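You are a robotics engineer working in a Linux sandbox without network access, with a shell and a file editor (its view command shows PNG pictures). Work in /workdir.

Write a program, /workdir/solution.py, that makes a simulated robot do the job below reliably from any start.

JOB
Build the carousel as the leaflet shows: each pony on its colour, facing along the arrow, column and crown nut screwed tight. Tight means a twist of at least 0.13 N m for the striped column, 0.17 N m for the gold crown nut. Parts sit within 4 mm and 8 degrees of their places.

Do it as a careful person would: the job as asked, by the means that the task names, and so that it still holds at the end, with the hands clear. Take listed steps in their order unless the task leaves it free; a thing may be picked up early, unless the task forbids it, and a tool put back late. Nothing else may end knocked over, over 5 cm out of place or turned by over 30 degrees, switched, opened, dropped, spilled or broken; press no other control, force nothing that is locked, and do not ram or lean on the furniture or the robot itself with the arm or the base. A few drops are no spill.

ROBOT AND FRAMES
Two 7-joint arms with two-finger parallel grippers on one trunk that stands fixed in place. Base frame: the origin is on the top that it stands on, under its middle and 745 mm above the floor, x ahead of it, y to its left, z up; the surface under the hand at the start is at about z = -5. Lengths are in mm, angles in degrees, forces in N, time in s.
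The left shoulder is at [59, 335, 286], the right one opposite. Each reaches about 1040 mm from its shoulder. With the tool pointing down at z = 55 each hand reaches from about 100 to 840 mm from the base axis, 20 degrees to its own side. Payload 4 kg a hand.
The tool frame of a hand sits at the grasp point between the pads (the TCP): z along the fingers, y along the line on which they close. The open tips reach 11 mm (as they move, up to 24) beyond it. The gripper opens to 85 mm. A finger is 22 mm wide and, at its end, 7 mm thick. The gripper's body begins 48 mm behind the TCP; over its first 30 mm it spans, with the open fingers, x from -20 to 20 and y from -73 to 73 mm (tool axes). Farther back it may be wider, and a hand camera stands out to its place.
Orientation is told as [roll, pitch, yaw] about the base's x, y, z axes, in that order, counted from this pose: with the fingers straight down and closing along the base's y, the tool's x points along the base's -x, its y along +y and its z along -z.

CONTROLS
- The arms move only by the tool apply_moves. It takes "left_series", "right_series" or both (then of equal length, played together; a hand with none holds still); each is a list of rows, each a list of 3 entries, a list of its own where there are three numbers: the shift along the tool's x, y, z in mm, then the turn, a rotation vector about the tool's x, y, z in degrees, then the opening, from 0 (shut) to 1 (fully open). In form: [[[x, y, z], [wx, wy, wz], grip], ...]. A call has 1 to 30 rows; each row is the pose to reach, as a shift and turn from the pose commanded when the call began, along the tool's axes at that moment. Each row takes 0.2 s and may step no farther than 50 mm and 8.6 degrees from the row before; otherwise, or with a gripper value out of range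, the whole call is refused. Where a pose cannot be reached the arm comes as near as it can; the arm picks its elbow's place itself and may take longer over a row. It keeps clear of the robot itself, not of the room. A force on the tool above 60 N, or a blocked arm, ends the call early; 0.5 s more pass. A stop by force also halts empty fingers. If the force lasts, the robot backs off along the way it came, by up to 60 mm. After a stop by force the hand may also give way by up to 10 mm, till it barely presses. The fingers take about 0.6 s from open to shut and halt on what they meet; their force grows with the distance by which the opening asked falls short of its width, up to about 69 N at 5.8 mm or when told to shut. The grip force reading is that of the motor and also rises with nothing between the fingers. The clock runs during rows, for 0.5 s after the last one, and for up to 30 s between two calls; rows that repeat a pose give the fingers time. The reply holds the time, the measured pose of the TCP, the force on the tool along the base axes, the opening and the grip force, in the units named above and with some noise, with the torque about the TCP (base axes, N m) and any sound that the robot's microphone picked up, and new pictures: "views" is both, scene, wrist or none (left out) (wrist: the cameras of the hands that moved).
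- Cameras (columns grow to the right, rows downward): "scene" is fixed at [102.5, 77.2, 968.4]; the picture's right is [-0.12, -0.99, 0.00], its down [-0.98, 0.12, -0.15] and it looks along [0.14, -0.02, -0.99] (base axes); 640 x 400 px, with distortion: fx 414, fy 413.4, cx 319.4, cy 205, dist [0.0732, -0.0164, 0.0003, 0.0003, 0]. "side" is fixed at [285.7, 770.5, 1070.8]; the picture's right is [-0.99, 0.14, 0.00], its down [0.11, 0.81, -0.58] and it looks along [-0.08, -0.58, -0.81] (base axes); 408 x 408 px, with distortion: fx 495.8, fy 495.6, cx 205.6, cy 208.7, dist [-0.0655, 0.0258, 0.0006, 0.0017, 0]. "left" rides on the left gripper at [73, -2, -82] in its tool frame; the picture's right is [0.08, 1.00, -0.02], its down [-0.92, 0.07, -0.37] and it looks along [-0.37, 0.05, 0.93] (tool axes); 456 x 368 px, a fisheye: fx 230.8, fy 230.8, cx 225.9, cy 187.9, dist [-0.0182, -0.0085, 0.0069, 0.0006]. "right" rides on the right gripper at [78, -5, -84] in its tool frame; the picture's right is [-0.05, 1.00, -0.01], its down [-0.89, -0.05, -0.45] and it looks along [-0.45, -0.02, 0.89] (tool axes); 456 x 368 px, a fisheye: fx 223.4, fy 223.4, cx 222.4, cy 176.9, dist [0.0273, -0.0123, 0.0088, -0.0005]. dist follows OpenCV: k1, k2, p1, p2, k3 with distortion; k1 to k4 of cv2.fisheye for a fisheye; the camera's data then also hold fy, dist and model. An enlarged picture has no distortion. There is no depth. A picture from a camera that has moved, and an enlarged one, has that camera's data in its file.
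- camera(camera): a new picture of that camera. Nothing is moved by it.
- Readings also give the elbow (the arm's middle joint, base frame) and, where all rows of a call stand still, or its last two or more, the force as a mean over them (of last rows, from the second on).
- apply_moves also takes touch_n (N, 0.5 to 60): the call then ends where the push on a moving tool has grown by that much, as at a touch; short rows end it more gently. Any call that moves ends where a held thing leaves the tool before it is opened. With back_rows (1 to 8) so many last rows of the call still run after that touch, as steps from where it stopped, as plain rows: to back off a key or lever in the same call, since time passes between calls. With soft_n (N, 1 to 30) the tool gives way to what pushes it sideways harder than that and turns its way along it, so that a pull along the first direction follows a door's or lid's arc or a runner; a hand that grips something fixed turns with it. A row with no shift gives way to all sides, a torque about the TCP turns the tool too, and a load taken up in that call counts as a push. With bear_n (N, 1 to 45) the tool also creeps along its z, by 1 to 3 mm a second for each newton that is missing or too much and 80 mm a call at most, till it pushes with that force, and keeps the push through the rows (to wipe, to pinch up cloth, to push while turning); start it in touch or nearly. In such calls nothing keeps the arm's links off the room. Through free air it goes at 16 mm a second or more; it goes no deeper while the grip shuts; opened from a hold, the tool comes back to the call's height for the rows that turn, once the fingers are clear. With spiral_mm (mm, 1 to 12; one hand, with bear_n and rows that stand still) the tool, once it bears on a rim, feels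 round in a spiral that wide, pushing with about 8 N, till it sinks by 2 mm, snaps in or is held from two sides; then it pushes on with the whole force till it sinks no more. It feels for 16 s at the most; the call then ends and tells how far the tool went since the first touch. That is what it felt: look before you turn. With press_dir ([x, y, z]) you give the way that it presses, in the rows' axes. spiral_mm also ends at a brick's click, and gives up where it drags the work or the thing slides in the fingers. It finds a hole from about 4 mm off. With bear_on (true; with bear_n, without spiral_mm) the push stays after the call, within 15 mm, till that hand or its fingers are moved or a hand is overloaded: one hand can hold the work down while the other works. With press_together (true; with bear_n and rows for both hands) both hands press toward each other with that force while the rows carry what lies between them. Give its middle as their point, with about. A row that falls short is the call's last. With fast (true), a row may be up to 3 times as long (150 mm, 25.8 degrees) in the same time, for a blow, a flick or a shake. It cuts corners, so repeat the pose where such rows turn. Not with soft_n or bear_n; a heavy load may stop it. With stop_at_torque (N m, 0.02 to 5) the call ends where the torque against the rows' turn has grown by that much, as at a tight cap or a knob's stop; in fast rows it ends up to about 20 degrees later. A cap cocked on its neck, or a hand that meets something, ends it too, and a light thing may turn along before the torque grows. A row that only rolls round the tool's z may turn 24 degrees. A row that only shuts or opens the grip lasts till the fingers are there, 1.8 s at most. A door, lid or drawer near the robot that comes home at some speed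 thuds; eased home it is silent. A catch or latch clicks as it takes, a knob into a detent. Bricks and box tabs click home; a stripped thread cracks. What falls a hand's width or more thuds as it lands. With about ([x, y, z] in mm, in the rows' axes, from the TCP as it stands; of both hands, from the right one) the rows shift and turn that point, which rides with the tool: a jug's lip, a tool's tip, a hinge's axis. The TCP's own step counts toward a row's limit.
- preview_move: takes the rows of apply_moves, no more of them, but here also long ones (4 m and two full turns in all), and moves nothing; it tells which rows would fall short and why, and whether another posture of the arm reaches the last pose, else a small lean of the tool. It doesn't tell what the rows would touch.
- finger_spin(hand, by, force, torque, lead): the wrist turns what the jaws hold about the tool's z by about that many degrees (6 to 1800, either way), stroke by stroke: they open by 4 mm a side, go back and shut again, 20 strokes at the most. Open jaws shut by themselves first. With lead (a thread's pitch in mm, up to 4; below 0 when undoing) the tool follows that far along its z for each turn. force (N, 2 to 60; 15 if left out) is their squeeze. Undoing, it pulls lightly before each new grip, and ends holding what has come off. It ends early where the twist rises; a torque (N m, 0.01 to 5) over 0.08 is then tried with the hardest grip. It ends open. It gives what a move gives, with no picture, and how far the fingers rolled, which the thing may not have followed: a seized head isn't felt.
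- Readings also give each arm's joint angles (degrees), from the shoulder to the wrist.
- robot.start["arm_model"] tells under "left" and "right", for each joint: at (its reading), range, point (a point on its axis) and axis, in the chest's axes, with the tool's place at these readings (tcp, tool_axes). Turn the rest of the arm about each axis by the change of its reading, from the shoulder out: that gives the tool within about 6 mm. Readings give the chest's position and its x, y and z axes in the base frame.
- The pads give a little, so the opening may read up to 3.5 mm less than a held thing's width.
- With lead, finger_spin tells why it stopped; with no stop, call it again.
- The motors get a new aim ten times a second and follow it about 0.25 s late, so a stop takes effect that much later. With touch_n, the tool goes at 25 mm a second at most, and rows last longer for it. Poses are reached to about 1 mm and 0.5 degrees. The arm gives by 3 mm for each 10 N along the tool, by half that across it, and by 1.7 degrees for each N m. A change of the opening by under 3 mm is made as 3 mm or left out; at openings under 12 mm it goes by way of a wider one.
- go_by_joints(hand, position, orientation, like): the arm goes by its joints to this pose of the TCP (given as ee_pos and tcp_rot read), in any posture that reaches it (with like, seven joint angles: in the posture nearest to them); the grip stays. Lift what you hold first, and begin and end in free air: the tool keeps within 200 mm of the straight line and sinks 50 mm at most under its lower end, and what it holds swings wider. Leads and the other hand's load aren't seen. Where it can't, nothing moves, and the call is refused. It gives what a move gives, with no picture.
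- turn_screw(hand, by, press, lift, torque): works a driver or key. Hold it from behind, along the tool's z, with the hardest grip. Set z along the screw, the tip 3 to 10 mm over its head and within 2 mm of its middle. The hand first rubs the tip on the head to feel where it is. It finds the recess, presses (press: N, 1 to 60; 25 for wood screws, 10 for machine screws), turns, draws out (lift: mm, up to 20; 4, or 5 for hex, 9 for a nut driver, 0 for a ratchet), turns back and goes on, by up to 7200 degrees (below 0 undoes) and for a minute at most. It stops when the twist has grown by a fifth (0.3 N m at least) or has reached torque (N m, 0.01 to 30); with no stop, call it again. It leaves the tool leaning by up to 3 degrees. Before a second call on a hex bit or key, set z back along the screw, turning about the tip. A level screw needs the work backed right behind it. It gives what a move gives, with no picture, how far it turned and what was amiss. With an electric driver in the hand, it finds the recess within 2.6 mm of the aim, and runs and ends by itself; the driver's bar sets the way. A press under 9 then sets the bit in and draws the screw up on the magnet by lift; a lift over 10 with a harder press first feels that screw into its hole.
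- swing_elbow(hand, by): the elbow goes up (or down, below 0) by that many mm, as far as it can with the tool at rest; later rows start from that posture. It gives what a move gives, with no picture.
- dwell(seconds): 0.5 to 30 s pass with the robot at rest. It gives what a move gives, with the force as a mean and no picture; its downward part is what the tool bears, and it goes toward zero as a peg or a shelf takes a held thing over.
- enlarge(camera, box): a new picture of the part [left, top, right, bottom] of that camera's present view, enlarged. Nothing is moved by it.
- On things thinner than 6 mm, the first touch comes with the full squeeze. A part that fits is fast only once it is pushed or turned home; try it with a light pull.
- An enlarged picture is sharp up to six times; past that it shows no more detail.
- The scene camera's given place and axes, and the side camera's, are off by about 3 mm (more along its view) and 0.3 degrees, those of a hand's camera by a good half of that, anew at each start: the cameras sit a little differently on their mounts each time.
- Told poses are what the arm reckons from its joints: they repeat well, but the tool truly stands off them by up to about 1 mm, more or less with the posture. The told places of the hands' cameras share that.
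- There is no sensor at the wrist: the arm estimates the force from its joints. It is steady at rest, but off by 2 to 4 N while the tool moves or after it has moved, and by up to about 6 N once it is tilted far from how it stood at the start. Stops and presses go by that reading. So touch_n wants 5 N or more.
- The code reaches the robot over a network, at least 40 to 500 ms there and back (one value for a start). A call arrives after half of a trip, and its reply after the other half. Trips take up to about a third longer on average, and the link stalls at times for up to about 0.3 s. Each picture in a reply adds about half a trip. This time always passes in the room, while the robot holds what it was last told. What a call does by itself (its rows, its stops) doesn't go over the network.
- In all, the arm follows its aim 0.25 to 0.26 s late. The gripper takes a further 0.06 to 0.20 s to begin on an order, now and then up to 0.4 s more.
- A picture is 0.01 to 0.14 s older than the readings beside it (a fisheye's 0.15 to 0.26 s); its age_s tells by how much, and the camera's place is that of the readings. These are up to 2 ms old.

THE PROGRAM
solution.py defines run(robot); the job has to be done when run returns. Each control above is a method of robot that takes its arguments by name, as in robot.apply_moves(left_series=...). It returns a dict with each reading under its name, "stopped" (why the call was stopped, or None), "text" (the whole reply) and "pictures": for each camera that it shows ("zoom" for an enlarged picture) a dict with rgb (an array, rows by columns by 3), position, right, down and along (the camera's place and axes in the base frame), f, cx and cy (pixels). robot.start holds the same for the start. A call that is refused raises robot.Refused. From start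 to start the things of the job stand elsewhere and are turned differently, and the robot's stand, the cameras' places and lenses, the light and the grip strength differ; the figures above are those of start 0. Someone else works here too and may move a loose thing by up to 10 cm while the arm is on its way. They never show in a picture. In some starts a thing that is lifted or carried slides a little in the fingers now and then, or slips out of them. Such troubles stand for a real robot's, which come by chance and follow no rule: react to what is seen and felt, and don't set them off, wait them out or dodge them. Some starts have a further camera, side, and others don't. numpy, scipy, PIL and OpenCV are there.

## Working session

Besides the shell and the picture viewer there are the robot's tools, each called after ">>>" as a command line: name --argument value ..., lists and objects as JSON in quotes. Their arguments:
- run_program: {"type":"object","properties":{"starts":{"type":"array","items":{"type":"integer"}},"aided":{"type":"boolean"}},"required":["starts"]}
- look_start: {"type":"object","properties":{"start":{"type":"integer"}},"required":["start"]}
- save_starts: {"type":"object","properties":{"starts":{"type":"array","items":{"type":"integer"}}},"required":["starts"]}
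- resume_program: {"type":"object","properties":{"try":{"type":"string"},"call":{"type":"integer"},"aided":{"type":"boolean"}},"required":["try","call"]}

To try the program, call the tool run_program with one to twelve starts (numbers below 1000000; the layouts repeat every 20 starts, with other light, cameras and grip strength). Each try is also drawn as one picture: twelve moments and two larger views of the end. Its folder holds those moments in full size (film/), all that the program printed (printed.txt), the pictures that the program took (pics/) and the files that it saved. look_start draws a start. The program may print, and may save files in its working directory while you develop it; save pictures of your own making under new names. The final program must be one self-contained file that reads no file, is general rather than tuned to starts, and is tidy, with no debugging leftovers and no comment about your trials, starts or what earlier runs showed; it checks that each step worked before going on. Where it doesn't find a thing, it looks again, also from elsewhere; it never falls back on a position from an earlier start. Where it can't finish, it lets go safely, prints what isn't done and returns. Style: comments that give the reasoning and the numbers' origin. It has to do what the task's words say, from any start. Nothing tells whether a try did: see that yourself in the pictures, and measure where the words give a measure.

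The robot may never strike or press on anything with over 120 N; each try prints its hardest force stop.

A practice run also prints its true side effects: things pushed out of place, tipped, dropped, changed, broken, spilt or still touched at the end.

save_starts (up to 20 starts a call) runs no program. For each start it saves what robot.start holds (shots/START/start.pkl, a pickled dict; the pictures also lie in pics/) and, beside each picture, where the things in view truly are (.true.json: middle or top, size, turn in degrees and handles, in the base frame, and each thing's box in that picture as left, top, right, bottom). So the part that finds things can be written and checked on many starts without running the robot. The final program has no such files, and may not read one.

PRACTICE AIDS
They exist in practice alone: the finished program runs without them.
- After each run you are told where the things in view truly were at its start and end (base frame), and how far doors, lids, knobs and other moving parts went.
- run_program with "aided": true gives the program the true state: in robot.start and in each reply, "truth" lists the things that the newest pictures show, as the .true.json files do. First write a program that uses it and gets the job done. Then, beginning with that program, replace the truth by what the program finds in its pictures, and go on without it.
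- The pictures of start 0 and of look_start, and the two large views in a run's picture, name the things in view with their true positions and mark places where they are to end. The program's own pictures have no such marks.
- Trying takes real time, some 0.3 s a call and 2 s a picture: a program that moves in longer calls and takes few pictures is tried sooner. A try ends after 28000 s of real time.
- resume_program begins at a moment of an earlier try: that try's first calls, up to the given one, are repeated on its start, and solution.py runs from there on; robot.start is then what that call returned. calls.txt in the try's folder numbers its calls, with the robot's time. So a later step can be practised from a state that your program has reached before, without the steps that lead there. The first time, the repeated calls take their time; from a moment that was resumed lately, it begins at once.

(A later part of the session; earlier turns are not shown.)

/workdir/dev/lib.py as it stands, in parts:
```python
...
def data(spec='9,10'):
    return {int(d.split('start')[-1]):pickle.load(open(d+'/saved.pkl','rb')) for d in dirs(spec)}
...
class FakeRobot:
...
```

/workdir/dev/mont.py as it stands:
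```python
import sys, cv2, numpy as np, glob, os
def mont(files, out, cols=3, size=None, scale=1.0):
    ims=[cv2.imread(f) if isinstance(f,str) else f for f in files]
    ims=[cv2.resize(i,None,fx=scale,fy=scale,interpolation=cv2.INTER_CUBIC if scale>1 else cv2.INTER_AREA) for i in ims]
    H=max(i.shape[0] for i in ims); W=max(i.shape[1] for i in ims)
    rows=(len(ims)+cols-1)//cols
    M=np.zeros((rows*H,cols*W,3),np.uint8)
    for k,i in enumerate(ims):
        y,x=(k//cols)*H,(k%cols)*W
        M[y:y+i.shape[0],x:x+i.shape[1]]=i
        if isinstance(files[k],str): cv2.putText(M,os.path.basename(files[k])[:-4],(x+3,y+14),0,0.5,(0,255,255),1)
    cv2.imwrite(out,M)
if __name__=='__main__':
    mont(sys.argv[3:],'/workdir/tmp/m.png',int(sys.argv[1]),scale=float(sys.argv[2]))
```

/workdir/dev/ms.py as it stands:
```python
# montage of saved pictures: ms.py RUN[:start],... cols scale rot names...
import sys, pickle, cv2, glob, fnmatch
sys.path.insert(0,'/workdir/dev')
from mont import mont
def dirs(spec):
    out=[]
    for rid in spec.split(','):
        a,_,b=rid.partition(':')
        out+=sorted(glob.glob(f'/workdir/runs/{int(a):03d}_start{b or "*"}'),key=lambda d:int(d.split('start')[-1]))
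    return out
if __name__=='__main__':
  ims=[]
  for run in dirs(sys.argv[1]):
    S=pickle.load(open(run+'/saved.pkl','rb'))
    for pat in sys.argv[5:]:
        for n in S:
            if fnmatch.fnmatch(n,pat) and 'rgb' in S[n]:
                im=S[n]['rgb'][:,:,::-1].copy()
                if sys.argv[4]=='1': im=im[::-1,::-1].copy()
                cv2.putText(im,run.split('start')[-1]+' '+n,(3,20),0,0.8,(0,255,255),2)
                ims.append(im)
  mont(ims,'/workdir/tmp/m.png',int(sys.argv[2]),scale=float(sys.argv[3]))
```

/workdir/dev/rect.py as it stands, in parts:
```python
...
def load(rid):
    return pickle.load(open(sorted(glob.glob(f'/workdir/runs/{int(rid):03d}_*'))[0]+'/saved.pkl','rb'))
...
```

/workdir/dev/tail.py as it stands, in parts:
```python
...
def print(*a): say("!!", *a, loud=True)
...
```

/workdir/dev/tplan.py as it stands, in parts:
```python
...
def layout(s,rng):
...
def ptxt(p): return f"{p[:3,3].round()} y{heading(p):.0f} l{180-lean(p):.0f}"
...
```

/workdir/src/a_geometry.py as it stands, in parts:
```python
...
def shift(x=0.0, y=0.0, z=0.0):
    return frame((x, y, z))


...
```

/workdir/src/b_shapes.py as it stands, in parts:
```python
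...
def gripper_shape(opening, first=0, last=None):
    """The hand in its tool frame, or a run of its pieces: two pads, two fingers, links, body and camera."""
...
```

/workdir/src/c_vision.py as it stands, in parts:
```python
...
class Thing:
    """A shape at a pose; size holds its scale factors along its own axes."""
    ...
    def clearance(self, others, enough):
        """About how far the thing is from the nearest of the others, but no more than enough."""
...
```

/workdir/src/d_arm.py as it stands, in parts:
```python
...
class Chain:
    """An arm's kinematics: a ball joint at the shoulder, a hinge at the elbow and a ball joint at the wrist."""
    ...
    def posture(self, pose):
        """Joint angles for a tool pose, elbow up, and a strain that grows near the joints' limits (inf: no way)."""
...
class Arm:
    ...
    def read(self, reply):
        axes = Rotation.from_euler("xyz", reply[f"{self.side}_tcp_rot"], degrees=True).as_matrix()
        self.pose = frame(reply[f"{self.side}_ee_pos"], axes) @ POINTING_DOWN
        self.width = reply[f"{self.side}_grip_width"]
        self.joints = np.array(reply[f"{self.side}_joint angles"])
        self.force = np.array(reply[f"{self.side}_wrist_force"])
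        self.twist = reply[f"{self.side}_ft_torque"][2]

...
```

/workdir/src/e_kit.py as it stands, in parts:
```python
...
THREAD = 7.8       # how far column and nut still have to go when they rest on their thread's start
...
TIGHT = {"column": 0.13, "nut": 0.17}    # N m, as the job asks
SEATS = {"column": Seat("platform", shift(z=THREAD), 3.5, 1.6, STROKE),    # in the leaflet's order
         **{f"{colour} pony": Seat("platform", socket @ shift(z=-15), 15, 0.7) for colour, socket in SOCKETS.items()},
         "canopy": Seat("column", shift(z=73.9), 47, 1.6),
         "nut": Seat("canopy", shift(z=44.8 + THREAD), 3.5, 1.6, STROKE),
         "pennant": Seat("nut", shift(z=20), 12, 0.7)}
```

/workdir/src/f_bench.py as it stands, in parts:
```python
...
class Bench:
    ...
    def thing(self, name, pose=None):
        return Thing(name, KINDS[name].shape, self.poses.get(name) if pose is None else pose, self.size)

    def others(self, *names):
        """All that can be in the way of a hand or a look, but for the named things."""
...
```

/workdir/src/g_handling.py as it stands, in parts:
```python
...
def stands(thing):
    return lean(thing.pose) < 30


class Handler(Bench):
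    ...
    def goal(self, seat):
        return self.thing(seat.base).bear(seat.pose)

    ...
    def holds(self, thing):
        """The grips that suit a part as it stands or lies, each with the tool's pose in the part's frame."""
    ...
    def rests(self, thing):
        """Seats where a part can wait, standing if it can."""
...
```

```bash
cd /workdir; cat > dev/t11.py <<'E'
__name__='x'
exec(open('/workdir/dev/tplan.py').read())
def why(j,grip,pose,name):
    o=round(grip.width+grip.gape); r=[]
    for shape in (gripper_shape(o,4),gripper_shape(o,0,4)):
        r.append(min((round(float(Thing('h',shape,shift(z=z)@pose).clearance([t],30)),1),t.name+str(len(t.shape.pieces)),z) for t in j.others(name) for z in (1,20,50,90)))
    return [round(max(a.chain.posture(shift(z=z)@pose)[1] for z in (1,90)),1) for a in j.arms],r
if len(sys.argv)>1:
  rng=np.random.default_rng(0)
  for s,n in eval(sys.argv[1]):
    j=layout(s,rng)
    for m in SEATS:
        if m==n: break
        j.poses[m]=j.goal(SEATS[m])@shift(z=-THREAD*(m in TIGHT)); j.built.append(m)
    th=j.thing(n); print(s,n,th.middle,th.pose[:3,2])
    for grip,hold in j.holds(th)[::1 if not stands(th) else 3]:
        print('  ',ptxt(th.pose@hold),*why(j,grip,th.pose@hold,n), '|', *(why(j,grip,j.goal(j.rests(th)[0])@hold,n) if not stands(th) else why(j,grip,j.goal(SEATS[n])@hold,n)))
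E
python3 dev/t11.py "[(0,'yellow pony'),(2,'pennant'),(13,'nut')]" | sed 's/np.float64//g'
```

```text
0 yellow pony [273. 338.  49.] [0. 0. 1.]
   [273. 339. 108.] y100 l0 [(inf), inf] [(30.0, 'board5', 1), (30.0, 'board5', 1)] | [(0.0), (0.0)] [(1.3, 'column12', 1), (16.5, 'column12', 1)]
   [273. 339. 108.] y145 l0 [(inf), inf] [(30.0, 'board5', 1), (30.0, 'board5', 1)] | [(0.0), (0.0)] [(13.7, 'column12', 1), (14.8, 'column12', 1)]
   [273. 339. 108.] y-170 l0 [(inf), inf] [(30.0, 'board5', 1), (30.0, 'board5', 1)] | [(0.3), (0.0)] [(23.9, 'column12', 1), (26.9, 'column12', 1)]
   [273. 339. 108.] y-125 l0 [(inf), inf] [(30.0, 'board5', 1), (30.0, 'board5', 1)] | [(2.8), (0.0)] [(13.4, 'column12', 1), (14.9, 'column12', 1)]
   [273. 339. 108.] y-80 l0 [(inf), inf] [(30.0, 'board5', 1), (30.0, 'board5', 1)] | [(0.0), (0.0)] [(1.3, 'column12', 1), (16.5, 'column12', 1)]
   [273. 339. 108.] y-35 l0 [(inf), inf] [(30.0, 'board5', 1), (30.0, 'board5', 1)] | [(0.0), (3.0)] [(13.7, 'column12', 1), (14.8, 'column12', 1)]
   [273. 339. 108.] y10 l0 [(inf), inf] [(30.0, 'board5', 1), (30.0, 'board5', 1)] | [(0.0), (0.4)] [(23.9, 'column12', 1), (26.9, 'column12', 1)]
   [273. 339. 108.] y55 l0 [(inf), inf] [(30.0, 'board5', 1), (30.0, 'board5', 1)] | [(0.0), (0.0)] [(13.4, 'column12', 1), (14.9, 'column12', 1)]
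2 pennant [264.   330.     1.22] [-0.1   0.98  0.16]
   [252. 332.  19.] y96 l51 [(0.0), inf] [(-107.4, 'board5', 1), (3.5, 'board5', 1)] | [(inf), (0.0)] [(25.6, 'board8', 1), (-0.6, 'board8', 1)]
   [252. 332.  19.] y-84 l51 [(3.0), inf] [(-107.4, 'board5', 1), (3.5, 'board5', 1)] | [(inf), (0.0)] [(25.6, 'board8', 1), (-0.6, 'board8', 1)]
   [253. 328.  21.] y96 l36 [(inf), inf] [(-99.5, 'board5', 1), (3.6, 'board5', 1)] | [(inf), (0.0)] [(15.9, 'board8', 1), (-4.0, 'board8', 1)]
   [253. 328.  21.] y-84 l36 [(inf), inf] [(-76.0, 'board5', 1), (3.6, 'board5', 1)] | [(inf), (0.0)] [(9.1, 'board8', 1), (-4.0, 'board8', 1)]
   [254. 322.  22.] y96 l21 [(inf), inf] [(-66.9, 'board5', 1), (4.1, 'board5', 1)] | [(inf), (1.1)] [(10.2, 'board8', 1), (-5.7, 'board8', 1)]
   [254. 322.  22.] y-84 l21 [(inf), inf] [(-41.5, 'board5', 1), (4.1, 'board5', 1)] | [(inf), (0.0)] [(-7.5, 'board5', 1), (-5.7, 'board8', 1)]
   [254. 317.  22.] y96 l6 [(inf), (0.0)] [(-34.1, 'board5', 1), (1.4, 'board8', 1)] | [(inf), (1.9)] [(-2.0, 'board8', 1), (-6.3, 'board8', 1)]
   [254. 317.  22.] y-84 l6 [(inf), (1.7)] [(13.9, 'board5', 1), (1.4, 'board8', 1)] | [(inf), (0.0)] [(-26.8, 'board5', 1), (-6.3, 'board8', 1)]
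   [255. 312.  20.] y96 l9 [(inf), (0.0)] [(0.2, 'board5', 1), (-0.4, 'board8', 1)] | [(inf), (4.3)] [(-26.4, 'board5', 1), (-5.7, 'board8', 1)]
   [255. 312.  20.] y-84 l9 [(inf), (1.2)] [(25.7, 'board8', 1), (-0.4, 'board8', 1)] | [(inf), (0.0)] [(-27.1, 'board5', 1), (-5.7, 'board8', 1)]
   [255. 307.  17.] y96 l24 [(inf), (0.0)] [(12.3, 'board8', 1), (-0.9, 'board5', 1)] | [(1.4), (4.6)] [(-33.9, 'board8', 50), (-6.7, 'board8', 1)]
   [255. 307.  17.] y-84 l24 [(inf), (0.0)] [(12.3, 'board8', 1), (-0.9, 'board5', 1)] | [(1.4), (0.5)] [(-33.9, 'board8', 50), (-6.7, 'board8', 1)]
   [255. 304.  13.] y96 l39 [(2.8), (0.0)] [(9.3, 'board8', 1), (-4.0, 'board5', 1)] | [(inf), (inf)] [(-34.1, 'board8', 90), (-6.7, 'board8', 1)]
   [255. 304.  13.] y-84 l39 [(0.0), (0.0)] [(5.6, 'board8', 1), (-4.0, 'board5', 1)] | [(inf), (3.9)] [(-34.1, 'board8', 90), (-6.7, 'board8', 1)]
   [256. 301.   8.] y96 l54 [(3.4), (2.9)] [(0.5, 'board8', 1), (-6.1, 'board5', 1)] | [(inf), (inf)] [(-27.1, 'board5', 90), (-6.1, 'board8', 1)]
   [256. 301.   8.] y-84 l54 [(0.0), (0.4)] [(-12.9, 'board5', 1), (-6.1, 'board5', 1)] | [(inf), (inf)] [(-27.1, 'board5', 1), (-6.1, 'board8', 1)]
13 nut [ 423.   -348.     18.14] [-0.52 -0.85  0.  ]
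   [ 417. -357.   26.] y-121 l60 [inf, (0.0)] [(-78.0, 'board5', 1), (-2.8, 'board5', 1)] | [inf, (2.6)] [(15.8, 'board5', 1), (4.6, 'board8', 1)]
   [ 417. -357.   26.] y59 l60 [inf, (inf)] [(-78.0, 'board5', 1), (-2.8, 'board5', 1)] | [inf, (0.0)] [(15.8, 'board5', 1), (4.6, 'board8', 1)]
   [ 419. -355.   29.] y-121 l45 [inf, (0.0)] [(-46.2, 'board5', 1), (0.4, 'board5', 1)] | [inf, (2.9)] [(12.1, 'board5', 1), (2.9, 'board8', 1)]
   [ 419. -355.   29.] y59 l45 [inf, (4.4)] [(-43.2, 'board5', 1), (0.4, 'board5', 1)] | [inf, (0.0)] [(12.1, 'board5', 1), (2.9, 'board8', 1)]
   [ 420. -352.   32.] y-121 l30 [inf, (0.0)] [(-34.0, 'board5', 1), (3.2, 'board5', 1)] | [inf, (4.1)] [(-33.2, 'board5', 1), (3.2, 'board8', 1)]
   [ 420. -352.   32.] y59 l30 [inf, (1.8)] [(-17.7, 'board5', 1), (3.3, 'board5', 1)] | [inf, (1.5)] [(-33.2, 'board5', 1), (3.2, 'board8', 1)]
   [ 422. -349.   34.] y-121 l15 [inf, (0.0)] [(-16.5, 'board5', 1), (5.6, 'board5', 1)] | [inf, (inf)] [(-80.7, 'board5', 20), (3.6, 'board8', 1)]
   [ 422. -349.   34.] y59 l15 [inf, (0.0)] [(8.5, 'board5', 1), (5.0, 'board5', 1)] | [inf, (inf)] [(-80.7, 'board5', 20), (3.6, 'board8', 1)]
   [ 425. -345.   34.] y-121 l0 [inf, (0.0)] [(5.1, 'board5', 1), (6.1, 'board5', 1)] | [inf, (inf)] [(-80.6, 'board5', 20), (5.0, 'board8', 1)]
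   [ 425. -345.   34.] y59 l0 [inf, (0.0)] [(14.0, 'board5', 1), (6.1, 'board5', 1)] | [inf, (inf)] [(-80.6, 'board5', 20), (5.0, 'board8', 1)]
   [ 427. -342.   34.] y-121 l15 [inf, (0.5)] [(15.6, 'board5', 1), (5.8, 'board8', 1)] | [inf, inf] [(-67.2, 'board5', 90), (-2.0, 'board8', 1)]
   [ 427. -342.   34.] y59 l15 [inf, (0.0)] [(15.5, 'board5', 1), (5.8, 'board8', 1)] | [inf, inf] [(-67.2, 'board5', 90), (-2.0, 'board8', 1)]
   [ 429. -338.   32.] y-121 l30 [(0.0), (1.4)] [(14.6, 'board5', 1), (4.5, 'board8', 1)] | [inf, inf] [(-42.7, 'board8', 90), (-2.5, 'board8', 1)]
   [ 429. -338.   32.] y59 l30 [(0.0), (0.0)] [(14.6, 'board5', 1), (4.5, 'board8', 1)] | [inf, inf] [(-42.7, 'board8', 90), (-2.5, 'board8', 1)]
   [ 431. -336.   29.] y-121 l45 [(0.0), (1.8)] [(12.0, 'board5', 1), (3.3, 'board8', 1)] | [inf, inf] [(-27.1, 'board5', 1), (-6.8, 'board5', 1)]
   [ 431. -336.   29.] y59 l45 [(0.0), (0.0)] [(12.0, 'board5', 1), (3.3, 'board8', 1)] | [inf, inf] [(-27.1, 'board5', 1), (-6.8, 'board5', 1)]
```

```bash
cd /workdir; python3 - <<'E'
import json,glob,numpy as np
R=[]
for s in range(20):
    T={}
    for f in glob.glob(f'shots/{s}/pics/*.true.json'):
        for t in json.load(open(f))['things']: T[t['name']]=t
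    c,p,b=T['striped column'],T['carousel platform'],T['green work board']
    sz=c['size'][2]/130; zb=c['centre'][2]-c['size'][2]/2
    R.append([sz,p['size'][2]/sz,(p['centre'][2]-zb)/sz,(p['foot_top_z'][0]-zb),(p['foot_top_z'][1]-zb)/sz,(b['foot_top_z'][0]-zb)/sz,(b['foot_top_z'][1]-zb)/sz])
print(np.mean(R,0).round(2),np.std(R,0).round(2))
E
python3 - <<'E'
exec(open('/workdir/dev/lib.py').read())
c=Chain(FakeRobot(0).start,'left'); print(c.upper,c.fore,c.hand,c.shoulder)
S=data('9')[0]; print([k for k in FakeRobot(0).start])
E
grep -il "heard\|sound\|thud" runs/*/printed.txt
```

```text
[ 1.03 33.84 17.02  0.   33.98 -5.69 13.37] [0.02 0.22 0.33 0.32 0.35 0.44 0.33]
420.7835575924335 314.3796704542774 309.500427121189 [ 60.03 330.01 285.7 ]
['stopped', 'text', 'clock', 'left_ee_pos', 'left_tcp_rot', 'left_wrist_force', 'left_ft_torque', 'left_grip_width', 'left_gripper_force', 'left_joint angles', 'left_elbow', 'right_ee_pos', 'right_tcp_rot', 'right_wrist_force', 'right_ft_torque', 'right_grip_width', 'right_gripper_force', 'right_joint angles', 'right_elbow', 'chest position', 'chest axes', 'pictures', 'arm_model']
```

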